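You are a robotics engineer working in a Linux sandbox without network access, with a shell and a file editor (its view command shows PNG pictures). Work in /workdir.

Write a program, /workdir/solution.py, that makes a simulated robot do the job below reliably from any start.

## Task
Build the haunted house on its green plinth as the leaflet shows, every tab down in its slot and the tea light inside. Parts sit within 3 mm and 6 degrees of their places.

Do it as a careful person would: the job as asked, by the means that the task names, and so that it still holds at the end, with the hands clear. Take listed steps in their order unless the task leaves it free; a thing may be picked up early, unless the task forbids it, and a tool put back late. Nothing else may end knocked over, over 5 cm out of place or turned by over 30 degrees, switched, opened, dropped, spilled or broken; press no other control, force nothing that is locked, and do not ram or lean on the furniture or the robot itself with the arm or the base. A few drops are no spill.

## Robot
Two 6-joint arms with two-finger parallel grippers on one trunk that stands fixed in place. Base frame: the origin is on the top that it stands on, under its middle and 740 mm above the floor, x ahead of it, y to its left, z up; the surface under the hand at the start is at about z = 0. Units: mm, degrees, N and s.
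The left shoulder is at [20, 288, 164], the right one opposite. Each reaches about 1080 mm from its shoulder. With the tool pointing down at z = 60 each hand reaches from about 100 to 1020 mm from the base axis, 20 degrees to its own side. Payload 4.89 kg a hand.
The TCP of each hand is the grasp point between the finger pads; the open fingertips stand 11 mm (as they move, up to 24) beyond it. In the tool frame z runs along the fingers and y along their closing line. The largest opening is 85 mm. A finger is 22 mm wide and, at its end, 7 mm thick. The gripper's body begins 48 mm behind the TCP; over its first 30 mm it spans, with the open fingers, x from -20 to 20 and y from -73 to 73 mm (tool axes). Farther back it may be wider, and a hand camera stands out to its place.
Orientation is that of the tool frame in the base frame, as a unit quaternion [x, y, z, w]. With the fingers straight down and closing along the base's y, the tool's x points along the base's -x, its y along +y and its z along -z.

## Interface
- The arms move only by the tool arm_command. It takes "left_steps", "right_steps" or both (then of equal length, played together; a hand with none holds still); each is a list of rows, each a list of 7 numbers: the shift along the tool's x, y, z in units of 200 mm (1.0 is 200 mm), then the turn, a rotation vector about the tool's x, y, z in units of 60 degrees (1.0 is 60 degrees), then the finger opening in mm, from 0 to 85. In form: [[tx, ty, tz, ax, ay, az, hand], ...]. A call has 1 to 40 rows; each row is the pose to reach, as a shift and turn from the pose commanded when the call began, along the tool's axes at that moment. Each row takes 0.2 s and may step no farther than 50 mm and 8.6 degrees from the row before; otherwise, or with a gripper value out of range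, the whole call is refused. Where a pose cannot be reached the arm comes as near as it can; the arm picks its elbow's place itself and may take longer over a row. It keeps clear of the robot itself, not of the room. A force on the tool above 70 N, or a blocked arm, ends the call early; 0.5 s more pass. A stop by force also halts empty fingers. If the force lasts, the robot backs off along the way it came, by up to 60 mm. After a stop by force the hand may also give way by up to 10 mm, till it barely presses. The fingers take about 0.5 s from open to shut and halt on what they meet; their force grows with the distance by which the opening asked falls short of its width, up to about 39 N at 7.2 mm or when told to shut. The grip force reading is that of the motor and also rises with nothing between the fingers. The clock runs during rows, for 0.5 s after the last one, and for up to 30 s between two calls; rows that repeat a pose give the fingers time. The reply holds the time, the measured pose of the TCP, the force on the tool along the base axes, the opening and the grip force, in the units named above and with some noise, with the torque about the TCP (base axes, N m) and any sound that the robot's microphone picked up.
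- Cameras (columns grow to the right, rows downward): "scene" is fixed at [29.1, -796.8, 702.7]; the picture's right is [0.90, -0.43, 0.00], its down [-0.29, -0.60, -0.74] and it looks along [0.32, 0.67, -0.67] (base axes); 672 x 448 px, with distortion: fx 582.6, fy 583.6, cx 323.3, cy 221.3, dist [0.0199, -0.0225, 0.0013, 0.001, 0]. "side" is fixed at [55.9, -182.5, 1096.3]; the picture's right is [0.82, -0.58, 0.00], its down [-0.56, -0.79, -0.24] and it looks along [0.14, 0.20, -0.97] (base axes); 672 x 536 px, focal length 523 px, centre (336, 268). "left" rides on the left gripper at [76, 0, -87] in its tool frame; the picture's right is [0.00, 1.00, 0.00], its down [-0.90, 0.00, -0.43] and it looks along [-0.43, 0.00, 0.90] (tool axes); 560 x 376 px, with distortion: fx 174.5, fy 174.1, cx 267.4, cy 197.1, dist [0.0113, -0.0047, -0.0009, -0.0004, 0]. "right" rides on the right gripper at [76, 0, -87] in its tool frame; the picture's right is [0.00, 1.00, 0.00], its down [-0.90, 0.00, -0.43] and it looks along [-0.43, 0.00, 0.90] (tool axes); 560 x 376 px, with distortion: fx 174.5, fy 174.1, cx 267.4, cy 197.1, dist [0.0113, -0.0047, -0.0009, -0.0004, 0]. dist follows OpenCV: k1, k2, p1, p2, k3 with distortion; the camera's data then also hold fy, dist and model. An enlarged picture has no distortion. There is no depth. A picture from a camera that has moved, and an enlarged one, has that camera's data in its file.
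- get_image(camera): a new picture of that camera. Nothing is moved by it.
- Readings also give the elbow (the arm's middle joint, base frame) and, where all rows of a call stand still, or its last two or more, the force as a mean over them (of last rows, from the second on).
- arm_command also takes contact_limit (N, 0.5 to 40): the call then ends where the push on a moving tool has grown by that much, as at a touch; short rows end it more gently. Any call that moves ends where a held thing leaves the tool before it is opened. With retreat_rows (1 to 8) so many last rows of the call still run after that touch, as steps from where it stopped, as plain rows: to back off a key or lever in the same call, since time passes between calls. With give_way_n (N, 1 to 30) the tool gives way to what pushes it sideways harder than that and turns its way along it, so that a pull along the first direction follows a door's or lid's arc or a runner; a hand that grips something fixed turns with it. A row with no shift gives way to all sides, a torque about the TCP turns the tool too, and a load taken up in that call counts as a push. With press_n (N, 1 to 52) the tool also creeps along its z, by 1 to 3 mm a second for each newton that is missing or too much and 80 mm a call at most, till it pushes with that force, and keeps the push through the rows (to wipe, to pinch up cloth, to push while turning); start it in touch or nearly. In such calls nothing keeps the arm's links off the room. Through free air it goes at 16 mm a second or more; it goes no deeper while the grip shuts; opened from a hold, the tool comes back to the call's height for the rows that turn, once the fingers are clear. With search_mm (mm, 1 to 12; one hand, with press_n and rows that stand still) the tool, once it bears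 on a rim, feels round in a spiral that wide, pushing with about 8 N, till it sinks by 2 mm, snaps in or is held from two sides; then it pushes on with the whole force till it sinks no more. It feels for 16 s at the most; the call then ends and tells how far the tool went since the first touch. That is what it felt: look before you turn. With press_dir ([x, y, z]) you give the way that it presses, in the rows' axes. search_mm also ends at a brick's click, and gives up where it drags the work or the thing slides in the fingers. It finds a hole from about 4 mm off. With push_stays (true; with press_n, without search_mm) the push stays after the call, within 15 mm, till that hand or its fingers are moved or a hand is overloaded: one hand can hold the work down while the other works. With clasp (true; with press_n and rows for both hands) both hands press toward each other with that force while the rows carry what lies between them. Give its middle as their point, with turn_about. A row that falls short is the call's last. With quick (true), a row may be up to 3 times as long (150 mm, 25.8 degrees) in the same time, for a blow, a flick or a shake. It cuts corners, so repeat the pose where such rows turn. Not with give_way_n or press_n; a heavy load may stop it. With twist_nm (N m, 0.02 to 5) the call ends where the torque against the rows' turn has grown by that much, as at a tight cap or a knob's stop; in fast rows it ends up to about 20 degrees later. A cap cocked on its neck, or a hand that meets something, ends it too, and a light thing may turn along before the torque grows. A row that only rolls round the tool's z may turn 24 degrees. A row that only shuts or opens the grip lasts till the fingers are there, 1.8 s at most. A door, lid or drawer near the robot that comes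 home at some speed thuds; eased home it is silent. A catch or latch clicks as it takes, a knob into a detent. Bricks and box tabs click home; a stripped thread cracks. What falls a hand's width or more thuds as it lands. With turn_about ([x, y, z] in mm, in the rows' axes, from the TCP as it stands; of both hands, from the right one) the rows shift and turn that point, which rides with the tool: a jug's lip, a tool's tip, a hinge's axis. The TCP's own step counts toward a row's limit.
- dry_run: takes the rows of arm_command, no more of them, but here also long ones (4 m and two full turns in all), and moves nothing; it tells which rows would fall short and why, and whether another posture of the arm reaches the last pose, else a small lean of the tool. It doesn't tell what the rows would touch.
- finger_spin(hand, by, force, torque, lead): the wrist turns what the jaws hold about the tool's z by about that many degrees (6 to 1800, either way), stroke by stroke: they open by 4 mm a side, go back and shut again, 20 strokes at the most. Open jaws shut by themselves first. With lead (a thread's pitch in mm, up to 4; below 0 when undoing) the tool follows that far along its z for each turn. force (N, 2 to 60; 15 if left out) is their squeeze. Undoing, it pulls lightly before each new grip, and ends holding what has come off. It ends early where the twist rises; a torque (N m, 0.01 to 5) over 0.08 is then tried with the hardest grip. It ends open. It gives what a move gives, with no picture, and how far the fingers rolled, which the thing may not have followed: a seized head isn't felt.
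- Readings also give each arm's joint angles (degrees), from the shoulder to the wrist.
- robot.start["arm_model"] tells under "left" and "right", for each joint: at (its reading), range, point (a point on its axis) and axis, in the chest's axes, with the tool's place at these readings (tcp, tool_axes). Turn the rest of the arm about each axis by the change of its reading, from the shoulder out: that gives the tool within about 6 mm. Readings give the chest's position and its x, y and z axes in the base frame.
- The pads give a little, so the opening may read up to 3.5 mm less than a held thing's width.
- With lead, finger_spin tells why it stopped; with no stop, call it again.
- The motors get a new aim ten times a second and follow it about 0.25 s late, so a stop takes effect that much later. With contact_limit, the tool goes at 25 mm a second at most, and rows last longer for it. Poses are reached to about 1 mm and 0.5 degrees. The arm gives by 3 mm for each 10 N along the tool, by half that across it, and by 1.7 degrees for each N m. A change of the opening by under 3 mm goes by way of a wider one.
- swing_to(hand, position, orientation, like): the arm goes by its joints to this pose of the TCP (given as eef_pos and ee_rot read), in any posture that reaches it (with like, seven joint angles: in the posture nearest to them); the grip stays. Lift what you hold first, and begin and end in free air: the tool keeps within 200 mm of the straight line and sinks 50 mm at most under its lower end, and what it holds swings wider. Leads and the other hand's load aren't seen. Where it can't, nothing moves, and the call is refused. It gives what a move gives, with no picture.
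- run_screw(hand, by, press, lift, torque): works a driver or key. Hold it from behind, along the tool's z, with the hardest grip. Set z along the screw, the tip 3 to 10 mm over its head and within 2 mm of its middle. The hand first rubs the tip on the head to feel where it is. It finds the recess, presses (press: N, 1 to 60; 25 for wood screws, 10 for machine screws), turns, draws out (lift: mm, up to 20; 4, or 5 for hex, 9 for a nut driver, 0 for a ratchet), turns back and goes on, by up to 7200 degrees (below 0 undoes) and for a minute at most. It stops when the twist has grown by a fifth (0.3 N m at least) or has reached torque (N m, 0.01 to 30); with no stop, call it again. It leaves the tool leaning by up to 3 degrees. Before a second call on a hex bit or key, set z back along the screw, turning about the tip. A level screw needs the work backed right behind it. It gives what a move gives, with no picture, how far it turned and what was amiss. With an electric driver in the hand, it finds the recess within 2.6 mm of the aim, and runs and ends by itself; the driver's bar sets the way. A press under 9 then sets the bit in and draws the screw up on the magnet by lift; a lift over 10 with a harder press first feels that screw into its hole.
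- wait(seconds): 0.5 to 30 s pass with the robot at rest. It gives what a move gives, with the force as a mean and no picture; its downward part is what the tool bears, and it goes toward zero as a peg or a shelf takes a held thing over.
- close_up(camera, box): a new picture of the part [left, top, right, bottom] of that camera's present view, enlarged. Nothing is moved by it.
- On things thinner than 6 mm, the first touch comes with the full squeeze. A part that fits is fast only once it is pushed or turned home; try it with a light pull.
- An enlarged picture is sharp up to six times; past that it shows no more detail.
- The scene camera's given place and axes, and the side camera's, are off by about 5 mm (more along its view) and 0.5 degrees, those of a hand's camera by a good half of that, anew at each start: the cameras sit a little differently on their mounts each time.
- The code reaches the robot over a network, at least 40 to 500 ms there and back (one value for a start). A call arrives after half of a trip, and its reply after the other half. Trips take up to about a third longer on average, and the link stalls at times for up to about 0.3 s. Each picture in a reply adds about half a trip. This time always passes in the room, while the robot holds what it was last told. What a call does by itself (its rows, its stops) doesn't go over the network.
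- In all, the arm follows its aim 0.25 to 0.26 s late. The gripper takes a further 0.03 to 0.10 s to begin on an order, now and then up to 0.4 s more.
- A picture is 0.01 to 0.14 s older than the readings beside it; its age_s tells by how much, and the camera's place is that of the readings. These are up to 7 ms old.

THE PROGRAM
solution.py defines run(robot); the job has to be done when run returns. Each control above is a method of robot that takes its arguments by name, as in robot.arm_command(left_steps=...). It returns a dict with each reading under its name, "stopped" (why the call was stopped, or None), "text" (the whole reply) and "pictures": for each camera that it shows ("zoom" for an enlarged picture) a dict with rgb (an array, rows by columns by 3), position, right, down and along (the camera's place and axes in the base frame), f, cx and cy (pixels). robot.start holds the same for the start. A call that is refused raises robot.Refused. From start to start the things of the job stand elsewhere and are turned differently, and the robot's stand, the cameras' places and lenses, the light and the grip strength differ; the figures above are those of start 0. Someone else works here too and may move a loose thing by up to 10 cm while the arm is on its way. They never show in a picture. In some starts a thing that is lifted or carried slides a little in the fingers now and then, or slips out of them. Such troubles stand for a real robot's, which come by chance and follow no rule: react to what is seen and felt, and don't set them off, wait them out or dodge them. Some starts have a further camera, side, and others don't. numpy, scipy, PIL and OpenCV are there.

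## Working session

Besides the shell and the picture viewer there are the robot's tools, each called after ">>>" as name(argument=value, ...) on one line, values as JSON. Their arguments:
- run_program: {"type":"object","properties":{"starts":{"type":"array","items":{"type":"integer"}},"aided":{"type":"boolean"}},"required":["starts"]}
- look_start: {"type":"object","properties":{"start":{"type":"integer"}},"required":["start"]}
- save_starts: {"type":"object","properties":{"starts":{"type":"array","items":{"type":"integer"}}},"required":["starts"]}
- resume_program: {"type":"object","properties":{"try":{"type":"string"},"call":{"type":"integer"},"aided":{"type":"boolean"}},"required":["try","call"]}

Start 0 reads:
time_s: 0.0
left_eef_pos: [545.4, 132.2, 325.2]
left_ee_rot: [-0.001, 1.0, 0.0, 0.0]
left_ft_force: [0.2, 0.0, 0.3]
left_moment: [0.0, -0.03, 0.01]
left_opening: 85.0
left_grasp_force: 0.0
left_joint angles: [16.9, 7.7, 0.0, 85.0, 92.7, 90.0, 17.0]
left_elbow: [112.5, 395.3, 588.5]
right_eef_pos: [493.4, -403.2, 320.8]
right_ee_rot: [-0.001, 1.0, -0.001, 0.0]
right_ft_force: [-0.9, -0.9, 0.0]
right_moment: [0.01, -0.02, -0.04]
right_opening: 85.4
right_grasp_force: 0.1
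right_joint angles: [-15.8, -10.7, 0.0, 103.5, 92.8, 90.1, -15.8]
right_elbow: [-18.0, -391.8, 583.9]
chest position: [0.1, -0.1, 164.0]
chest axes: [[1.0, 0.0004, 0.0], [-0.0004, 1.0, 0.0], [0.0, 0.0, 1.0]]
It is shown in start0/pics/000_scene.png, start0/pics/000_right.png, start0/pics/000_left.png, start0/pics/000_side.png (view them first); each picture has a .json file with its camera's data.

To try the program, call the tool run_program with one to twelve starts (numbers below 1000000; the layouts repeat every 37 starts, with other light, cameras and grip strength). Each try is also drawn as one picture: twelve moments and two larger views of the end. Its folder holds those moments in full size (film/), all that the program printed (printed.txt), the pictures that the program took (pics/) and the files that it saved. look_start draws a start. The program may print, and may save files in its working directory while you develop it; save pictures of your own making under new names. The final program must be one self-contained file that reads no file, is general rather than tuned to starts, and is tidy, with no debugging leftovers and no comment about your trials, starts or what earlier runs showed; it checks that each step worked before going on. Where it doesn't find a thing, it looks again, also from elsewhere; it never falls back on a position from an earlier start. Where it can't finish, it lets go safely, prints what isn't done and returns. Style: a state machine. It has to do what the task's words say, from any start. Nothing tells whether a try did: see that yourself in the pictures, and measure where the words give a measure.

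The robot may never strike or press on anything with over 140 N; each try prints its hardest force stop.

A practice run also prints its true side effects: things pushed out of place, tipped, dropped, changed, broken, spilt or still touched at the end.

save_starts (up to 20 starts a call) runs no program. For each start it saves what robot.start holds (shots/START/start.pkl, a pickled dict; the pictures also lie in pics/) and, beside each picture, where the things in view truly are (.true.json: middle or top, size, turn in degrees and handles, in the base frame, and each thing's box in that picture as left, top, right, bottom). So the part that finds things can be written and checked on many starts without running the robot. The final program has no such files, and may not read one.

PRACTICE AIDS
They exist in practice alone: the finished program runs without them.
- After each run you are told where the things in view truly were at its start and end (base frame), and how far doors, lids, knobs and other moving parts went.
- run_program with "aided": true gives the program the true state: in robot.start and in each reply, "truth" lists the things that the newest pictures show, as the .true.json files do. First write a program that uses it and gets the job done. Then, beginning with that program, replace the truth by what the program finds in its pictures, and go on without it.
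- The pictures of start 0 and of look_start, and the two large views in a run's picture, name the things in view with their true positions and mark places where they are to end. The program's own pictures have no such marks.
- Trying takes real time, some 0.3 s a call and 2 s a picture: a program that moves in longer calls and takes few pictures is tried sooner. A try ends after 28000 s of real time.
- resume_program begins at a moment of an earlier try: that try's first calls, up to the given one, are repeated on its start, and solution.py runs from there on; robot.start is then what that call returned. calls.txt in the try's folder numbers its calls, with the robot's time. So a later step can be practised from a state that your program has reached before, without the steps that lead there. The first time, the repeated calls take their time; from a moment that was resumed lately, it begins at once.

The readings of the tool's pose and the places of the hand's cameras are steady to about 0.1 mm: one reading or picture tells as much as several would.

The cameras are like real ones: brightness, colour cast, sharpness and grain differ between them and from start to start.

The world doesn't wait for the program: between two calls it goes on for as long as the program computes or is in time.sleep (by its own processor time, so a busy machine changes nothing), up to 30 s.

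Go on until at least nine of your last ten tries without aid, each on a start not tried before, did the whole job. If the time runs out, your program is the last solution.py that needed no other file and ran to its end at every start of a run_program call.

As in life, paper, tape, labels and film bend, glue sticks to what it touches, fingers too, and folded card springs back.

```bash
cd /workdir; ls -laR . | head -50; for f in start0/pics/*.json; do echo $f; cat $f; echo; done; nproc; free -g; python3 -c "import cv2, scipy, numpy; print(cv2.__version__, scipy.__version__, numpy.__version__)"; pip list 2>/dev/null
```

```text
.:
total 16
drwxr-xr-x  4 agent agent 4096 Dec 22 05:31 .
drwxr-xr-x 22 root  root  4096 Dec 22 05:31 ..
drwxr-xr-x  2 agent agent 4096 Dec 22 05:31 pics
drwxr-xr-x  3 agent agent 4096 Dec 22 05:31 start0

./pics:
total 8
drwxr-xr-x 2 agent agent 4096 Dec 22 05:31 .
drwxr-xr-x 4 agent agent 4096 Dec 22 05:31 ..

./start0:
total 12
drwxr-xr-x 3 agent agent 4096 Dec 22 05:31 .
drwxr-xr-x 4 agent agent 4096 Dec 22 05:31 ..
drwxr-xr-x 2 agent agent 4096 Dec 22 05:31 pics

./start0/pics:
total 1556
drwxr-xr-x 2 agent agent   4096 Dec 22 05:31 .
drwxr-xr-x 3 agent agent   4096 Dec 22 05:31 ..
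-rw-r--r-- 1 agent agent    271 Jan  1  1970 000_left.json
-rw-r--r-- 1 agent agent 282032 Jan  1  1970 000_left.png
-rw-r--r-- 1 agent agent    273 Jan  1  1970 000_right.json
-rw-r--r-- 1 agent agent 277948 Jan  1  1970 000_right.png
-rw-r--r-- 1 agent agent    272 Jan  1  1970 000_scene.json
-rw-r--r-- 1 agent agent 432474 Jan  1  1970 000_scene.png
-rw-r--r-- 1 agent agent    196 Jan  1  1970 000_side.json
-rw-r--r-- 1 agent agent 571360 Jan  1  1970 000_side.png
start0/pics/000_left.json
{"position": [469.7, 132.0, 412.4], "right": [-0.0, 1.0, -0.0012], "down": [0.9028, 0.0005, 0.4302], "along": [0.4302, -0.0011, -0.9028], "f": 174.5, "cx": 267.4, "cy": 197.1, "fy": 174.1, "dist": [0.0113, -0.0047, -0.0009, -0.0004, 0], "model": "radial", "age_s": 0.108}
start0/pics/000_right.json
{"position": [418.1, -402.8, 407.5], "right": [0.0001, 1.0, -0.003], "down": [0.9027, 0.0011, 0.4304], "along": [0.4304, -0.0027, -0.9027], "f": 174.5, "cx": 267.4, "cy": 197.1, "fy": 174.1, "dist": [0.0113, -0.0047, -0.0009, -0.0004, 0], "model": "radial", "age_s": 0.108}
start0/pics/000_scene.json
{"position": [29.1, -796.8, 702.7], "right": [0.9006, -0.4347, 0.0], "down": [-0.2912, -0.6032, -0.7425], "along": [0.3228, 0.6687, -0.6698], "f": 582.6, "cx": 323.3, "cy": 221.3, "fy": 583.6, "dist": [0.0199, -0.0225, 0.0013, 0.001, 0], "model": "radial", "age_s": 0.103}
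start0/pics/000_side.json
{"position": [55.9, -182.5, 1096.3], "right": [0.8169, -0.5767, 0.0], "down": [-0.5594, -0.7924, -0.2434], "along": [0.1404, 0.1988, -0.9699], "f": 522.6, "cx": 336.0, "cy": 268.0, "age_s": 0.108}
2
               total        used        free      shared  buff/cache   available
Mem:               3           0           3           0           0           3
Swap:              0           0           0
4.12.0 1.16.1 2.3.5
```

View /workdir/start0/pics/000_scene.png

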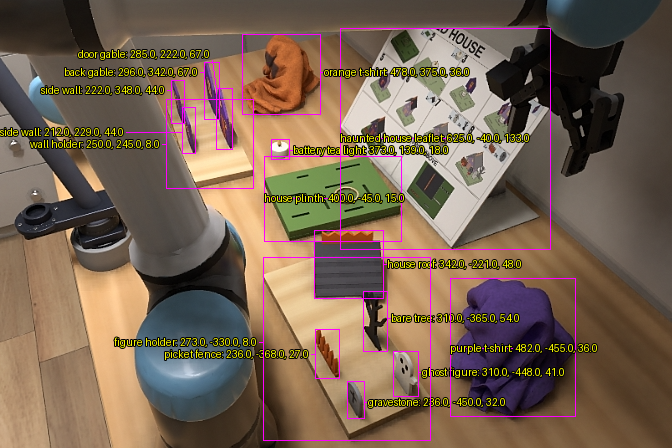

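View /workdir/start0/pics/000_side.png

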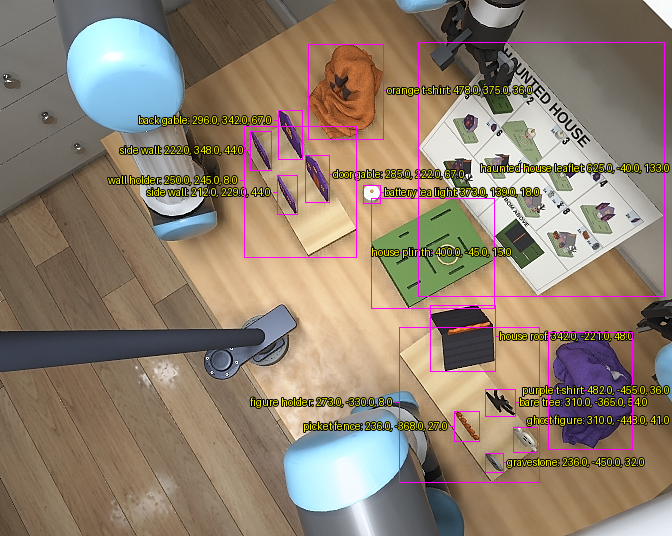

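View /workdir/start0/pics/000_left.png

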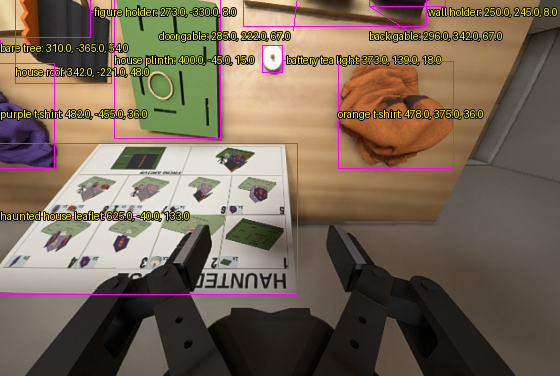

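View /workdir/start0/pics/000_right.png

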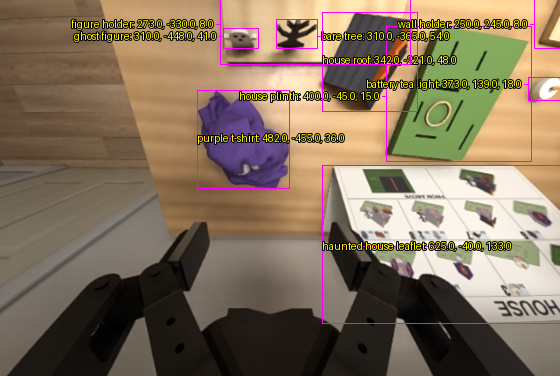

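>>> save_starts(starts=[0,1,2,3,4,5,6,7,8,9,10,11,12,13,14,15,16,17,18,19])

```text
shots/0: start.pkl, pics/000_scene.true.json, pics/000_right.true.json, pics/000_left.true.json, pics/000_side.true.json
shots/1: start.pkl, pics/000_scene.true.json, pics/000_right.true.json, pics/000_left.true.json, pics/000_side.true.json
shots/2: start.pkl, pics/000_scene.true.json, pics/000_right.true.json, pics/000_left.true.json, pics/000_side.true.json
shots/3: start.pkl, pics/000_scene.true.json, pics/000_right.true.json, pics/000_left.true.json, pics/000_side.true.json
shots/4: start.pkl, pics/000_scene.true.json, pics/000_right.true.json, pics/000_left.true.json, pics/000_side.true.json
shots/5: start.pkl, pics/000_scene.true.json, pics/000_right.true.json, pics/000_left.true.json, pics/000_side.true.json
shots/6: start.pkl, pics/000_scene.true.json, pics/000_right.true.json, pics/000_left.true.json, pics/000_side.true.json
shots/7: start.pkl, pics/000_scene.true.json, pics/000_right.true.json, pics/000_left.true.json, pics/000_side.true.json
shots/8: start.pkl, pics/000_scene.true.json, pics/000_right.true.json, pics/000_left.true.json, pics/000_side.true.json
shots/9: start.pkl, pics/000_scene.true.json, pics/000_right.true.json, pics/000_left.true.json, pics/000_side.true.json
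shots/10: start.pkl, pics/000_scene.true.json, pics/000_right.true.json, pics/000_left.true.json, pics/000_side.true.json
shots/11: start.pkl, pics/000_scene.true.json, pics/000_right.true.json, pics/000_left.true.json, pics/000_side.true.json
shots/12: start.pkl, pics/000_scene.true.json, pics/000_right.true.json, pics/000_left.true.json, pics/000_side.true.json
shots/13: start.pkl, pics/000_scene.true.json, pics/000_right.true.json, pics/000_left.true.json, pics/000_side.true.json
shots/14: start.pkl, pics/000_scene.true.json, pics/000_right.true.json, pics/000_left.true.json, pics/000_side.true.json
shots/15: start.pkl, pics/000_scene.true.json, pics/000_right.true.json, pics/000_left.true.json, pics/000_side.true.json
shots/16: start.pkl, pics/000_scene.true.json, pics/000_right.true.json, pics/000_left.true.json, pics/000_side.true.json
shots/17: start.pkl, pics/000_scene.true.json, pics/000_right.true.json, pics/000_left.true.json, pics/000_side.true.json
shots/18: start.pkl, pics/000_scene.true.json, pics/000_right.true.json, pics/000_left.true.json, pics/000_side.true.json
shots/19: start.pkl, pics/000_scene.true.json, pics/000_right.true.json, pics/000_left.true.json, pics/000_side.true.json
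```

>>> save_starts(starts=[20,21,22,23,24,25,26,27,28,29,30,31,32,33,34,35,36])

```text
shots/20: start.pkl, pics/000_scene.true.json, pics/000_right.true.json, pics/000_left.true.json, pics/000_side.true.json
shots/21: start.pkl, pics/000_scene.true.json, pics/000_right.true.json, pics/000_left.true.json, pics/000_side.true.json
shots/22: start.pkl, pics/000_scene.true.json, pics/000_right.true.json, pics/000_left.true.json, pics/000_side.true.json
shots/23: start.pkl, pics/000_scene.true.json, pics/000_right.true.json, pics/000_left.true.json, pics/000_side.true.json
shots/24: start.pkl, pics/000_scene.true.json, pics/000_right.true.json, pics/000_left.true.json, pics/000_side.true.json
shots/25: start.pkl, pics/000_scene.true.json, pics/000_right.true.json, pics/000_left.true.json, pics/000_side.true.json
shots/26: start.pkl, pics/000_scene.true.json, pics/000_right.true.json, pics/000_left.true.json, pics/000_side.true.json
shots/27: start.pkl, pics/000_scene.true.json, pics/000_right.true.json, pics/000_left.true.json, pics/000_side.true.json
shots/28: start.pkl, pics/000_scene.true.json, pics/000_right.true.json, pics/000_left.true.json, pics/000_side.true.json
shots/29: start.pkl, pics/000_scene.true.json, pics/000_right.true.json, pics/000_left.true.json, pics/000_side.true.json
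shots/30: start.pkl, pics/000_scene.true.json, pics/000_right.true.json, pics/000_left.true.json, pics/000_side.true.json
shots/31: start.pkl, pics/000_scene.true.json, pics/000_right.true.json, pics/000_left.true.json, pics/000_side.true.json
shots/32: start.pkl, pics/000_scene.true.json, pics/000_right.true.json, pics/000_left.true.json, pics/000_side.true.json
shots/33: start.pkl, pics/000_scene.true.json, pics/000_right.true.json, pics/000_left.true.json, pics/000_side.true.json
shots/34: start.pkl, pics/000_scene.true.json, pics/000_right.true.json, pics/000_left.true.json, pics/000_side.true.json
shots/35: start.pkl, pics/000_scene.true.json, pics/000_right.true.json, pics/000_left.true.json, pics/000_side.true.json
shots/36: start.pkl, pics/000_scene.true.json, pics/000_right.true.json, pics/000_left.true.json, pics/000_side.true.json
```

```bash
cd /workdir; ls -R shots/0; cat shots/0/pics/000_scene.true.json; echo; python3 -c "
import pickle
d=pickle.load(open('shots/0/start.pkl','rb'))
for k,v in d.items():
    if k=='pictures':
        for c,p in v.items(): print(c,{a:(b if a!='rgb' else b.shape) for a,b in p.items()})
    else: print(k,':',v)
"
```

```text
shots/0:
pics
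start.pkl

shots/0/pics:
000_left.json
000_left.png
000_left.true.json
000_right.json
000_right.png
000_right.true.json
000_scene.json
000_scene.png
000_scene.true.json
000_side.json
000_side.png
000_side.true.json
{"time_s": 0.0, "things": [{"name": "house plinth", "centre": [400.0, -45.0, 15.0], "size": [210.0, 160.0, 29.0], "yaw": 174.0, "tilt": 0, "foot_top_z": [0.0, 29.0], "box": [264, 156, 401, 241]}, {"name": "back gable", "centre": [296.0, 342.0, 67.0], "size": [90.0, 5.0, 128.0], "yaw": -95.0, "tilt": 0, "foot_top_z": [3.0, 131.0], "box": [204, 62, 219, 119]}, {"name": "side wall", "centre": [222.0, 348.0, 44.0], "size": [68.0, 5.0, 81.0], "yaw": -95.0, "tilt": 0, "foot_top_z": [3.0, 84.0], "box": [171, 80, 184, 123]}, {"name": "door gable", "centre": [285.0, 222.0, 67.0], "size": [90.0, 5.0, 128.0], "yaw": -95.0, "tilt": 0, "foot_top_z": [3.0, 131.0], "box": [216, 88, 232, 149]}, {"name": "bare tree", "centre": [310.0, -365.0, 54.0], "size": [56.0, 5.0, 101.0], "yaw": -90.0, "tilt": 0, "foot_top_z": [3.0, 104.0], "box": [363, 291, 387, 351]}, {"name": "ghost figure", "centre": [310.0, -448.0, 41.0], "size": [53.0, 5.0, 76.0], "yaw": -90.0, "tilt": 0, "foot_top_z": [3.0, 79.0], "box": [393, 351, 418, 396]}, {"name": "gravestone", "centre": [236.0, -450.0, 32.0], "size": [34.0, 5.0, 58.0], "yaw": -90.0, "tilt": 0, "foot_top_z": [3.0, 61.0], "box": [347, 381, 364, 418]}, {"name": "picket fence", "centre": [236.0, -368.0, 27.0], "size": [66.0, 5.0, 48.0], "yaw": -90.0, "tilt": 0, "foot_top_z": [3.0, 51.0], "box": [315, 329, 339, 378]}, {"name": "side wall", "centre": [212.0, 229.0, 44.0], "size": [68.0, 5.0, 81.0], "yaw": -95.0, "tilt": 0, "foot_top_z": [3.0, 84.0], "box": [182, 107, 195, 153]}, {"name": "battery tea light", "centre": [373.0, 139.0, 18.0], "size":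 [37.0, 37.0, 36.0], "yaw": 59.0, "tilt": 0, "foot_top_z": [0.0, 36.0], "box": [271, 139, 289, 159]}, {"name": "house roof", "centre": [342.0, -221.0, 48.0], "size": [123.0, 104.0, 81.0], "yaw": -114.0, "tilt": 8, "foot_top_z": [0.0, 97.0], "box": [314, 230, 383, 298]}, {"name": "purple t-shirt", "centre": [482.0, -455.0, 36.0], "corners": [[377.0, -507.0, 5.0], [454.0, -546.0, 13.0], [585.0, -394.0, 6.0], [500.0, -358.0, 11.0]], "top_z": 125.0, "own_corners": [[483.0, -375.0, 2.0], [493.0, -447.0, 2.0], [390.0, -502.0, 1.0], [565.0, -400.0, 1.0]], "lies_open": 0.19, "neck": [469.0, -537.0, 5.0], "box": [450, 278, 575, 416]}, {"name": "haunted house leaflet", "centre": [625.0, -40.0, 133.0], "size": [420.0, 193.0, 265.0], "yaw": -90.0, "tilt": 0, "foot_top_z": [0.0, 265.0], "box": [340, 28, 550, 249]}, {"name": "orange t-shirt", "centre": [478.0, 375.0, 36.0], "corners": [[375.0, 314.0, 6.0], [460.0, 279.0, 11.0], [583.0, 427.0, 5.0], [506.0, 466.0, 13.0]], "top_z": 125.0, "own_corners": [[477.0, 296.0, 2.0], [467.0, 368.0, 2.0], [570.0, 422.0, 1.0], [395.0, 320.0, 1.0]], "lies_open": 0.2, "neck": [491.0, 457.0, 5.0], "box": [242, 34, 320, 114]}, {"name": "figure holder", "centre": [273.0, -330.0, 8.0], "size": [300.0, 120.0, 16.0], "yaw": -90.0, "tilt": 0, "foot_top_z": [0.0, 16.0], "box": [263, 257, 430, 440]}, {"name": "wall holder", "centre": [250.0, 245.0, 8.0], "size": [300.0, 120.0, 16.0], "yaw": -95.0, "tilt": 0, "foot_top_z": [0.0, 16.0], "box": [166, 99, 253, 188]}]}
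stopped : None
text : time_s: 0.0
left_eef_pos: [545.4, 132.2, 325.2]
left_ee_rot: [-0.001, 1.0, 0.0, 0.0]
left_ft_force: [0.2, 0.0, 0.3]
left_moment: [0.0, -0.03, 0.01]
left_opening: 85.0
left_grasp_force: 0.0
left_joint angles: [16.9, 7.7, 0.0, 85.0, 92.7, 90.0, 17.0]
left_elbow: [112.5, 395.3, 588.5]
right_eef_pos: [493.4, -403.2, 320.8]
right_ee_rot: [-0.001, 1.0, -0.001, 0.0]
right_ft_force: [-0.9, -0.9, 0.0]
right_moment: [0.01, -0.02, -0.04]
right_opening: 85.4
right_grasp_force: 0.1
right_joint angles: [-15.8, -10.7, 0.0, 103.5, 92.8, 90.1, -15.8]
right_elbow: [-18.0, -391.8, 583.9]
chest position: [0.1, -0.1, 164.0]
chest axes: [[1.0, 0.0004, 0.0], [-0.0004, 1.0, 0.0], [0.0, 0.0, 1.0]]
time_s : 0.0
left_eef_pos : [545.4, 132.2, 325.2]
left_ee_rot : [-0.001, 1.0, 0.0, 0.0]
left_ft_force : [0.2, 0.0, 0.3]
left_moment : [0.0, -0.03, 0.01]
left_opening : 85.0
left_grasp_force : 0.0
left_joint angles : [16.9, 7.7, 0.0, 85.0, 92.7, 90.0, 17.0]
left_elbow : [112.5, 395.3, 588.5]
right_eef_pos : [493.4, -403.2, 320.8]
right_ee_rot : [-0.001, 1.0, -0.001, 0.0]
right_ft_force : [-0.9, -0.9, 0.0]
right_moment : [0.01, -0.02, -0.04]
right_opening : 85.4
right_grasp_force : 0.1
right_joint angles : [-15.8, -10.7, 0.0, 103.5, 92.8, 90.1, -15.8]
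right_elbow : [-18.0, -391.8, 583.9]
chest position : [0.1, -0.1, 164.0]
chest axes : [[1.0, 0.0004, 0.0], [-0.0004, 1.0, 0.0], [0.0, 0.0, 1.0]]
scene {'position': array([  29.1, -796.8,  702.7]), 'right': array([ 0.9006, -0.4347,  0.    ]), 'down': array([-0.2912, -0.6032, -0.7425]), 'along': array([ 0.3228,  0.6687, -0.6698]), 'f': 582.6, 'cx': 323.3, 'cy': 221.3, 'fy': 583.6, 'dist': array([ 0.0199, -0.0225,  0.0013,  0.001 ,  0.    ]), 'model': 'radial', 'age_s': 0.103, 'rgb': (448, 672, 3)}
right {'position': array([ 418.1, -402.8,  407.5]), 'right': array([ 1.e-04,  1.e+00, -3.e-03]), 'down': array([0.9027, 0.0011, 0.4304]), 'along': array([ 0.4304, -0.0027, -0.9027]), 'f': 174.5, 'cx': 267.4, 'cy': 197.1, 'fy': 174.1, 'dist': array([ 0.0113, -0.0047, -0.0009, -0.0004,  0.    ]), 'model': 'radial', 'age_s': 0.108, 'rgb': (376, 560, 3)}
left {'position': array([469.7, 132. , 412.4]), 'right': array([-0.    ,  1.    , -0.0012]), 'down': array([9.028e-01, 5.000e-04, 4.302e-01]), 'along': array([ 0.4302, -0.0011, -0.9028]), 'f': 174.5, 'cx': 267.4, 'cy': 197.1, 'fy': 174.1, 'dist': array([ 0.0113, -0.0047, -0.0009, -0.0004,  0.    ]), 'model': 'radial', 'age_s': 0.108, 'rgb': (376, 560, 3)}
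side {'position': array([  55.9, -182.5, 1096.3]), 'right': array([ 0.8169, -0.5767,  0.    ]), 'down': array([-0.5594, -0.7924, -0.2434]), 'along': array([ 0.1404,  0.1988, -0.9699]), 'f': 522.6, 'cx': 336.0, 'cy': 268.0, 'age_s': 0.108, 'rgb': (536, 672, 3)}
arm_model : {'left': {'at': [16.95, 7.65, 0.0, 84.98, 92.65, 89.99, 16.98], 'range': [[-170.0, 170.0], [-95.0, 112.0], [0.0, 0.0], [2.0, 164.0], [-66.0, 273.0], [-170.0, 170.0], [-175.0, 175.0]], 'point': [[60.0, 420.0, 0.0], [19.8, 288.0, 0.0], [19.8, 288.0, 0.0], [112.1, 396.8, 421.3], [486.7, 282.7, 403.2], [449.6, 161.2, 403.3], [545.3, 132.0, 303.3]], 'axis': [[0.0, 0.0, -1.0], [0.2915, 0.9566, 0.0], [0.0, 0.0, 0.0], [0.2915, 0.9566, 0.0], [-0.2915, -0.9566, 0.0], [0.9566, -0.2915, 0.0003], [-0.0002, 0.0003, 1.0]], 'slides': [False, False, False, False, False, False, False], 'tcp': [545.4, 131.9, 161.2], 'tool_axes': [[-1.0, -0.0006, -0.0002], [-0.0006, 1.0, -0.0003], [0.0002, -0.0003, -1.0]]}, 'right': {'at': [-15.78, -10.73, 0.0, 103.51, 92.81, 90.09, -15.82], 'range': [[-170.0, 170.0], [-95.0, 112.0], [0.0, 0.0], [2.0, 164.0], [-66.0, 273.0], [-170.0, 170.0], [-175.0, 175.0]], 'point': [[60.0, -420.0, 0.0], [97.5, -287.2, 0.0], [97.5, -287.2, 0.0], [-14.3, -391.7, 417.6], [362.5, -498.2, 398.6], [397.0, -376.0, 398.6], [493.3, -403.4, 298.7]], 'axis': [[0.0, 0.0, 1.0], [0.272, 0.9623, 0.0], [0.0, 0.0, 0.0], [0.272, 0.9623, 0.0], [-0.272, -0.9623, 0.0], [-0.9623, 0.272, -0.0007], [0.0002, -0.0017, -1.0]], 'slides': [False, False, False, False, False, False, False], 'tcp': [493.3, -403.6, 156.6], 'tool_axes': [[-1.0, -0.0007, -0.0002], [-0.0007, 1.0, -0.0017], [0.0002, -0.0017, -1.0]]}}
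```

```bash
cd /workdir; cat > /tmp/sum.py <<'E'
import pickle,json,glob
for s in range(37):
    d=pickle.load(open(f'shots/{s}/start.pkl','rb'))
    th={}
    for f in glob.glob(f'shots/{s}/pics/*.true.json'):
        for t in json.load(open(f))['things']:
            th[(t['name'],tuple(t['centre']))]=t
    print('==',s,list(d['pictures']),d['left_eef_pos'],d['right_eef_pos'],d['chest position'],d['pictures']['scene']['position'], d['pictures']['left']['f'], d['pictures']['left']['rgb'].shape)
    if s<8:
      for k in sorted(th):
        t=th[k]; print('   ',t['name'],t['centre'],t.get('size'),t.get('yaw'),t.get('tilt'),t.get('foot_top_z'))
E
python3 /tmp/sum.py
```

```text
== 0 ['scene', 'right', 'left', 'side'] [545.4, 132.2, 325.2] [493.4, -403.2, 320.8] [0.1, -0.1, 164.0] [  29.1 -796.8  702.7] 174.5 (376, 560, 3)
    back gable [296.0, 342.0, 67.0] [90.0, 5.0, 128.0] -95.0 0 [3.0, 131.0]
    bare tree [310.0, -365.0, 54.0] [56.0, 5.0, 101.0] -90.0 0 [3.0, 104.0]
    battery tea light [373.0, 139.0, 18.0] [37.0, 37.0, 36.0] 59.0 0 [0.0, 36.0]
    door gable [285.0, 222.0, 67.0] [90.0, 5.0, 128.0] -95.0 0 [3.0, 131.0]
    figure holder [273.0, -330.0, 8.0] [300.0, 120.0, 16.0] -90.0 0 [0.0, 16.0]
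    ghost figure [310.0, -448.0, 41.0] [53.0, 5.0, 76.0] -90.0 0 [3.0, 79.0]
    gravestone [236.0, -450.0, 32.0] [34.0, 5.0, 58.0] -90.0 0 [3.0, 61.0]
    haunted house leaflet [625.0, -40.0, 133.0] [420.0, 193.0, 265.0] -90.0 0 [0.0, 265.0]
    house plinth [400.0, -45.0, 15.0] [210.0, 160.0, 29.0] 174.0 0 [0.0, 29.0]
    house roof [342.0, -221.0, 48.0] [123.0, 104.0, 81.0] -114.0 8 [0.0, 97.0]
    orange t-shirt [478.0, 375.0, 36.0] None None None None
    picket fence [236.0, -368.0, 27.0] [66.0, 5.0, 48.0] -90.0 0 [3.0, 51.0]
    purple t-shirt [482.0, -455.0, 36.0] None None None None
    side wall [212.0, 229.0, 44.0] [68.0, 5.0, 81.0] -95.0 0 [3.0, 84.0]
    side wall [222.0, 348.0, 44.0] [68.0, 5.0, 81.0] -95.0 0 [3.0, 84.0]
    wall holder [250.0, 245.0, 8.0] [300.0, 120.0, 16.0] -95.0 0 [0.0, 16.0]
== 1 ['scene', 'right', 'left', 'side'] [536.0, 165.4, 305.2] [490.2, -272.3, 311.6] [-0.1, 0.0, 163.9] [ -36.5 -756.8  670.5] 174.5 (376, 560, 3)
    back gable [296.0, 394.0, 67.0] [90.0, 5.0, 128.0] -85.0 0 [3.0, 131.0]
    bare tree [308.0, -316.0, 54.0] [56.0, 5.0, 101.0] -91.0 0 [3.0, 104.0]
    battery tea light [156.0, 117.0, 18.0] [37.0, 37.0, 36.0] 177.0 0 [0.0, 36.0]
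    door gable [308.0, 274.0, 67.0] [90.0, 5.0, 128.0] -85.0 0 [3.0, 131.0]
    figure holder [272.0, -281.0, 8.0] [300.0, 120.0, 16.0] -91.0 0 [0.0, 16.0]
    ghost figure [306.0, -399.0, 41.0] [53.0, 5.0, 76.0] -91.0 0 [3.0, 79.0]
    gravestone [232.0, -400.0, 32.0] [34.0, 5.0, 58.0] -91.0 0 [3.0, 61.0]
    haunted house leaflet [601.0, -35.0, 133.0] [420.0, 193.0, 265.0] -96.0 0 [0.0, 265.0]
    house plinth [325.0, 10.0, 15.0] [210.0, 160.0, 29.0] -2.0 0 [0.0, 29.0]
    house roof [307.0, -196.0, 48.0] [123.0, 104.0, 81.0] 166.0 8 [0.0, 97.0]
    orange t-shirt [478.0, 425.0, 36.0] None None None None
    picket fence [234.0, -318.0, 27.0] [66.0, 5.0, 48.0] -91.0 0 [3.0, 51.0]
    purple t-shirt [482.0, -405.0, 36.0] None None None None
    side wall [223.0, 387.0, 44.0] [68.0, 5.0, 81.0] -85.0 0 [3.0, 84.0]
    side wall [234.0, 267.0, 44.0] [68.0, 5.0, 81.0] -85.0 0 [3.0, 84.0]
    wall holder [269.0, 290.0, 8.0] [300.0, 120.0, 16.0] -85.0 0 [0.0, 16.0]
== 2 ['scene', 'right', 'left', 'side'] [625.6, 169.1, 297.6] [538.6, -274.9, 323.3] [-0.2, 0.1, 163.9] [-30.6 859.5 520. ] 174.5 (376, 560, 3)
    back gable [307.0, 398.0, 67.0] [90.0, 5.0, 128.0] -89.0 0 [3.0, 131.0]
    bare tree [304.0, -315.0, 54.0] [56.0, 5.0, 101.0] -92.0 0 [3.0, 104.0]
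    battery tea light [406.0, -30.0, 18.0] [37.0, 37.0, 36.0] 36.0 0 [0.0, 36.0]
    door gable [309.0, 278.0, 67.0] [90.0, 5.0, 128.0] -89.0 0 [3.0, 131.0]
    figure holder [268.0, -278.0, 8.0] [300.0, 120.0, 16.0] -92.0 0 [0.0, 16.0]
    ghost figure [300.0, -397.0, 41.0] [53.0, 5.0, 76.0] -92.0 0 [3.0, 79.0]
    gravestone [226.0, -396.0, 32.0] [34.0, 5.0, 58.0] -92.0 0 [3.0, 61.0]
    haunted house leaflet [588.0, -1.0, 133.0] [420.0, 193.0, 265.0] -96.0 0 [0.0, 265.0]
    house plinth [202.0, -9.0, 15.0] [210.0, 160.0, 29.0] 172.0 0 [0.0, 29.0]
    house roof [272.0, -193.0, 56.0] [123.0, 104.0, 81.0] -92.0 0 [16.0, 97.0]
    orange t-shirt [478.0, 425.0, 36.0] None None None None
    picket fence [230.0, -314.0, 27.0] [66.0, 5.0, 48.0] -92.0 0 [3.0, 51.0]
    purple t-shirt [482.0, -405.0, 36.0] None None None None
    side wall [233.0, 397.0, 44.0] [68.0, 5.0, 81.0] -89.0 0 [3.0, 84.0]
    side wall [235.0, 277.0, 44.0] [68.0, 5.0, 81.0] -89.0 0 [3.0, 84.0]
== 3 ['scene', 'right', 'left', 'side'] [547.9, 121.0, 269.3] [466.4, -387.8, 258.2] [-0.1, -0.1, 164.0] [ 226.4  729.7 1260.5] 174.5 (376, 560, 3)
    back gable [310.0, 350.0, 67.0] [90.0, 5.0, 128.0] -90.0 0 [3.0, 131.0]
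    bare tree [310.0, -365.0, 54.0] [56.0, 5.0, 101.0] -90.0 0 [3.0, 104.0]
    battery tea light [164.0, -92.0, 18.0] [37.0, 37.0, 36.0] 12.0 0 [0.0, 36.0]
    door gable [310.0, 230.0, 67.0] [90.0, 5.0, 128.0] -90.0 0 [3.0, 131.0]
    figure holder [273.0, -330.0, 8.0] [300.0, 120.0, 16.0] -90.0 0 [0.0, 16.0]
    ghost figure [310.0, -448.0, 41.0] [53.0, 5.0, 76.0] -90.0 0 [3.0, 79.0]
    gravestone [236.0, -450.0, 32.0] [34.0, 5.0, 58.0] -90.0 0 [3.0, 61.0]
    haunted house leaflet [599.0, -10.0, 133.0] [420.0, 193.0, 265.0] -83.0 0 [0.0, 265.0]
    house plinth [309.0, -37.0, 15.0] [210.0, 160.0, 29.0] -76.0 0 [0.0, 29.0]
    house roof [273.0, -245.0, 56.0] [123.0, 104.0, 81.0] -90.0 0 [16.0, 97.0]
    orange t-shirt [478.0, 375.0, 36.0] None None None None
    picket fence [236.0, -368.0, 27.0] [66.0, 5.0, 48.0] -90.0 0 [3.0, 51.0]
    purple t-shirt [482.0, -455.0, 36.0] None None None None
    side wall [236.0, 230.0, 44.0] [68.0, 5.0, 81.0] -90.0 0 [3.0, 84.0]
    side wall [236.0, 350.0, 44.0] [68.0, 5.0, 81.0] -90.0 0 [3.0, 84.0]
    wall holder [273.0, 250.0, 8.0] [300.0, 120.0, 16.0] -90.0 0 [0.0, 16.0]
== 4 ['scene', 'right', 'left', 'side'] [558.4, 53.4, 294.1] [227.1, -760.7, 343.7] [0.0, 0.0, 164.0] [  397.7 -1377.6   934.1] 174.5 (376, 560, 3)
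    back gable [310.0, 350.0, 67.0] [90.0, 5.0, 128.0] -90.0 0 [3.0, 131.0]
    bare tree [310.0, -366.0, 54.0] [56.0, 5.0, 101.0] -92.0 0 [3.0, 104.0]
    battery tea light [371.0, 222.0, 18.0] [37.0, 37.0, 36.0] -34.0 0 [0.0, 36.0]
    door gable [310.0, 230.0, 67.0] [90.0, 5.0, 128.0] -90.0 0 [3.0, 131.0]
    ghost figure [307.0, -449.0, 41.0] [53.0, 5.0, 76.0] -92.0 0 [3.0, 79.0]
    gravestone [233.0, -448.0, 32.0] [34.0, 5.0, 58.0] -92.0 0 [3.0, 61.0]
    haunted house leaflet [619.0, -49.0, 133.0] [420.0, 193.0, 265.0] -92.0 0 [0.0, 265.0]
    house plinth [279.0, -32.0, 15.0] [210.0, 160.0, 29.0] -97.0 0 [0.0, 29.0]
    house roof [404.0, -259.0, 48.0] [123.0, 104.0, 81.0] 166.0 8 [0.0, 97.0]
    orange t-shirt [478.0, 375.0, 36.0] None None None None
    picket fence [236.0, -366.0, 27.0] [66.0, 5.0, 48.0] -92.0 0 [3.0, 51.0]
    side wall [236.0, 230.0, 44.0] [68.0, 5.0, 81.0] -90.0 0 [3.0, 84.0]
    side wall [236.0, 350.0, 44.0] [68.0, 5.0, 81.0] -90.0 0 [3.0, 84.0]
    wall holder [273.0, 250.0, 8.0] [300.0, 120.0, 16.0] -90.0 0 [0.0, 16.0]
== 5 ['scene', 'right', 'left', 'side'] [595.7, 169.2, 300.2] [648.5, -415.3, 306.7] [-0.1, -0.1, 164.0] [226.  877.9 674.9] 174.5 (376, 560, 3)
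    back gable [310.0, 400.0, 67.0] [90.0, 5.0, 128.0] -90.0 0 [3.0, 131.0]
    bare tree [310.0, -315.0, 54.0] [56.0, 5.0, 101.0] -90.0 0 [3.0, 104.0]
    battery tea light [178.0, 146.0, 18.0] [37.0, 37.0, 36.0] 24.0 0 [0.0, 36.0]
    door gable [310.0, 280.0, 67.0] [90.0, 5.0, 128.0] -90.0 0 [3.0, 131.0]
    ghost figure [310.0, -398.0, 41.0] [53.0, 5.0, 76.0] -90.0 0 [3.0, 79.0]
    gravestone [236.0, -400.0, 32.0] [34.0, 5.0, 58.0] -90.0 0 [3.0, 61.0]
    haunted house leaflet [597.0, -7.0, 133.0] [420.0, 193.0, 265.0] -90.0 0 [0.0, 265.0]
    house plinth [359.0, 1.0, 15.0] [210.0, 160.0, 29.0] 172.0 0 [0.0, 29.0]
    house roof [334.0, -182.0, 48.0] [123.0, 104.0, 81.0] 2.0 8 [0.0, 97.0]
    orange t-shirt [478.0, 425.0, 36.0] None None None None
    picket fence [236.0, -318.0, 27.0] [66.0, 5.0, 48.0] -90.0 0 [3.0, 51.0]
    purple t-shirt [482.0, -405.0, 36.0] None None None None
    side wall [236.0, 280.0, 44.0] [68.0, 5.0, 81.0] -90.0 0 [3.0, 84.0]
    side wall [236.0, 400.0, 44.0] [68.0, 5.0, 81.0] -90.0 0 [3.0, 84.0]
== 6 ['scene', 'right', 'left', 'side'] [515.4, 221.5, 298.1] [508.8, -236.1, 269.6] [0.1, 0.1, 164.0] [   22.3 -1229.9  1322.6] 174.5 (376, 560, 3)
    back gable [310.0, 400.0, 67.0] [90.0, 5.0, 128.0] -90.0 0 [3.0, 131.0]
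    bare tree [310.0, -315.0, 54.0] [56.0, 5.0, 101.0] -90.0 0 [3.0, 104.0]
    battery tea light [184.0, 383.0, 18.0] [37.0, 37.0, 36.0] -139.0 0 [0.0, 36.0]
    door gable [310.0, 280.0, 67.0] [90.0, 5.0, 128.0] -90.0 0 [3.0, 131.0]
    figure holder [273.0, -280.0, 8.0] [300.0, 120.0, 16.0] -90.0 0 [0.0, 16.0]
    ghost figure [310.0, -398.0, 41.0] [53.0, 5.0, 76.0] -90.0 0 [3.0, 79.0]
    gravestone [236.0, -400.0, 32.0] [34.0, 5.0, 58.0] -90.0 0 [3.0, 61.0]
    haunted house leaflet [626.0, -17.0, 133.0] [420.0, 193.0, 265.0] -89.0 0 [0.0, 265.0]
    house plinth [366.0, 33.0, 15.0] [210.0, 160.0, 29.0] -12.0 0 [0.0, 29.0]
    house roof [179.0, -169.0, 48.0] [123.0, 104.0, 81.0] 117.0 8 [0.0, 97.0]
    orange t-shirt [478.0, 425.0, 36.0] None None None None
    picket fence [236.0, -318.0, 27.0] [66.0, 5.0, 48.0] -90.0 0 [3.0, 51.0]
    purple t-shirt [482.0, -405.0, 36.0] None None None None
    side wall [236.0, 280.0, 44.0] [68.0, 5.0, 81.0] -90.0 0 [3.0, 84.0]
    side wall [236.0, 400.0, 44.0] [68.0, 5.0, 81.0] -90.0 0 [3.0, 84.0]
    wall holder [273.0, 300.0, 8.0] [300.0, 120.0, 16.0] -90.0 0 [0.0, 16.0]
== 7 ['scene', 'right', 'left', 'side'] [519.2, 212.5, 348.8] [509.3, -235.1, 353.7] [0.0, 0.1, 163.9] [382.5 755.9 737.3] 174.5 (376, 560, 3)
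    back gable [310.0, 400.0, 67.0] [90.0, 5.0, 128.0] -90.0 0 [3.0, 131.0]
    bare tree [313.0, -314.0, 54.0] [56.0, 5.0, 101.0] -91.0 0 [3.0, 104.0]
    battery tea light [369.0, 239.0, 18.0] [37.0, 37.0, 36.0] 178.0 0 [0.0, 36.0]
    door gable [310.0, 280.0, 67.0] [90.0, 5.0, 128.0] -90.0 0 [3.0, 131.0]
    figure holder [277.0, -278.0, 8.0] [300.0, 120.0, 16.0] -91.0 0 [0.0, 16.0]
    ghost figure [312.0, -397.0, 41.0] [53.0, 5.0, 76.0] -91.0 0 [3.0, 79.0]
    gravestone [238.0, -398.0, 32.0] [34.0, 5.0, 58.0] -91.0 0 [3.0, 61.0]
    haunted house leaflet [607.0, 30.0, 133.0] [420.0, 193.0, 265.0] -92.0 0 [0.0, 265.0]
    house plinth [319.0, 26.0, 15.0] [210.0, 160.0, 29.0] -88.0 0 [0.0, 29.0]
    house roof [353.0, -172.0, 48.0] [123.0, 104.0, 81.0] -109.0 8 [0.0, 97.0]
    orange t-shirt [478.0, 425.0, 36.0] None None None None
    picket fence [239.0, -316.0, 27.0] [66.0, 5.0, 48.0] -91.0 0 [3.0, 51.0]
    purple t-shirt [482.0, -405.0, 36.0] None None None None
    side wall [236.0, 280.0, 44.0] [68.0, 5.0, 81.0] -90.0 0 [3.0, 84.0]
    side wall [236.0, 400.0, 44.0] [68.0, 5.0, 81.0] -90.0 0 [3.0, 84.0]
    wall holder [273.0, 300.0, 8.0] [300.0, 120.0, 16.0] -90.0 0 [0.0, 16.0]
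== 8 ['scene', 'right', 'left', 'side'] [530.8, 181.6, 343.2] [481.3, -288.3, 304.2] [-0.1, 0.0, 164.0] [ 295.7 -943.2 1061. ] 174.5 (376, 560, 3)
== 9 ['scene', 'right', 'left', 'side'] [506.9, 240.1, 282.3] [545.4, -131.6, 350.9] [-0.2, -0.1, 164.0] [  73.8 1107.9  924.4] 174.5 (376, 560, 3)
== 10 ['scene', 'right', 'left', 'side'] [530.5, 182.9, 327.8] [612.9, -319.8, 256.2] [-0.0, 0.0, 164.0] [ 248.3 1171.1  869.9] 174.5 (376, 560, 3)
== 11 ['scene', 'right', 'left', 'side'] [558.7, 52.2, 287.4] [342.3, -858.6, 246.9] [-0.2, 0.0, 163.8] [-362.6 -926.8  772.5] 174.5 (376, 560, 3)
== 12 ['scene', 'right', 'left', 'side'] [635.5, 187.5, 291.7] [558.6, -320.8, 277.2] [0.2, -0.1, 163.8] [-101.3    7.   836.3] 174.5 (376, 560, 3)
== 13 ['scene', 'right', 'left', 'side'] [536.3, 164.9, 253.9] [523.9, -285.6, 298.6] [-0.1, 0.1, 164.1] [  229.5 -1032.   1517.4] 174.5 (376, 560, 3)
== 14 ['scene', 'right', 'left', 'side'] [544.5, 245.4, 300.6] [695.1, -386.7, 246.2] [0.2, 0.1, 164.0] [ 64.2 812.1 709.3] 174.5 (376, 560, 3)
== 15 ['scene', 'right', 'left', 'side'] [455.1, 692.8, 441.1] [616.0, -386.4, 280.1] [0.0, 0.1, 164.1] [-263.  1185.7  997.1] 174.5 (376, 560, 3)
== 16 ['scene', 'right', 'left', 'side'] [510.1, 666.0, 356.2] [556.3, -238.9, 312.6] [0.2, 0.0, 164.0] [  195.9 -1066.8   956.8] 174.5 (376, 560, 3)
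== 17 ['scene', 'right', 'left', 'side'] [668.7, 263.9, 278.6] [586.2, -356.6, 325.3] [-0.1, 0.0, 163.9] [ 236.2  814.7 1251.2] 174.5 (376, 560, 3)
== 18 ['scene', 'right', 'left', 'side'] [534.4, 170.9, 326.7] [677.8, -362.3, 252.3] [0.1, -0.1, 163.9] [ 314.5 -932.5 1160.1] 174.5 (376, 560, 3)
== 19 ['scene', 'right', 'left', 'side'] [548.8, 117.5, 298.0] [517.6, -381.6, 253.9] [0.1, 0.1, 164.0] [272.8 850.3 805.7] 174.5 (376, 560, 3)
== 20 ['scene', 'right', 'left', 'side'] [609.1, 318.4, 304.1] [602.3, -196.3, 247.2] [-0.0, -0.2, 163.8] [-319.2 -927.9 1450.4] 174.5 (376, 560, 3)
== 21 ['scene', 'right', 'left', 'side'] [574.6, 178.6, 293.2] [496.6, -260.8, 336.1] [-0.0, -0.1, 164.0] [-328.2  473.8 1273.8] 174.5 (376, 560, 3)
== 22 ['scene', 'right', 'left', 'side'] [551.6, 102.2, 299.8] [488.2, -276.8, 325.6] [-0.0, 0.0, 164.0] [ 367.7 -905.3 1113.4] 174.5 (376, 560, 3)
== 23 ['scene', 'right', 'left', 'side'] [389.5, 648.0, 429.3] [673.4, -372.1, 293.0] [-0.1, 0.2, 164.0] [-90.2   4.7 846.1] 174.5 (376, 560, 3)
== 24 ['scene', 'right', 'left', 'side'] [522.4, 204.6, 348.6] [561.4, -278.6, 349.8] [0.0, -0.0, 164.1] [  54.2 -790.2  694.6] 174.5 (376, 560, 3)
== 25 ['scene', 'right', 'left', 'side'] [536.1, 165.9, 277.8] [516.5, -372.4, 315.3] [0.0, -0.1, 164.0] [246.6 820.  658.3] 174.5 (376, 560, 3)
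== 26 ['scene', 'right', 'left', 'side'] [540.6, 150.7, 314.8] [636.0, -365.3, 247.0] [-0.1, -0.0, 164.0] [ 157.8 1153.1  837.1] 174.5 (376, 560, 3)
== 27 ['scene', 'right', 'left', 'side'] [561.6, 200.9, 349.5] [581.4, -312.3, 348.5] [-0.1, -0.0, 164.0] [159.  782.5 746.5] 174.5 (376, 560, 3)
== 28 ['scene', 'right', 'left', 'side'] [494.9, 710.0, 366.5] [386.2, -275.9, 327.2] [0.1, -0.1, 163.9] [ 297.5 1095.7  718.7] 174.5 (376, 560, 3)
== 29 ['scene', 'right', 'left', 'side'] [549.6, 599.3, 379.3] [631.9, -390.1, 347.6] [0.0, 0.1, 164.0] [-1.028e+02  2.000e-01  8.349e+02] 174.5 (376, 560, 3)
== 30 ['scene', 'right', 'left', 'side'] [507.3, 239.7, 303.7] [541.8, -145.9, 279.2] [-0.0, -0.1, 164.0] [ 382.3 1109.  1510. ] 174.5 (376, 560, 3)
== 31 ['scene', 'right', 'left', 'side'] [603.9, 187.2, 282.4] [587.4, -259.3, 283.0] [-0.1, 0.0, 163.9] [ 294.2 -552.4  956.6] 174.5 (376, 560, 3)
== 32 ['scene', 'right', 'left', 'side'] [560.6, 23.0, 314.7] [194.7, -766.8, 317.3] [-0.0, 0.1, 164.0] [-100.2   -4.7  837. ] 174.5 (376, 560, 3)
== 33 ['scene', 'right', 'left', 'side'] [491.6, 270.2, 343.9] [562.4, -232.4, 271.2] [0.0, 0.1, 163.9] [ 225.4 -568.8  959.6] 174.5 (376, 560, 3)
== 34 ['scene', 'right', 'left', 'side'] [535.1, 169.0, 289.9] [544.1, -264.5, 281.1] [-0.0, 0.0, 164.1] [ 301.3 -813.2  685.1] 174.5 (376, 560, 3)
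== 35 ['scene', 'right', 'left', 'side'] [406.7, 825.5, 348.2] [533.7, -172.5, 343.9] [-0.1, -0.1, 163.9] [-102.4   11.3  836.1] 174.5 (376, 560, 3)
== 36 ['scene', 'right', 'left', 'side'] [390.1, 650.6, 411.2] [516.2, -220.2, 341.9] [-0.0, -0.0, 163.9] [ -35.8 -753.9  702. ] 174.5 (376, 560, 3)
```

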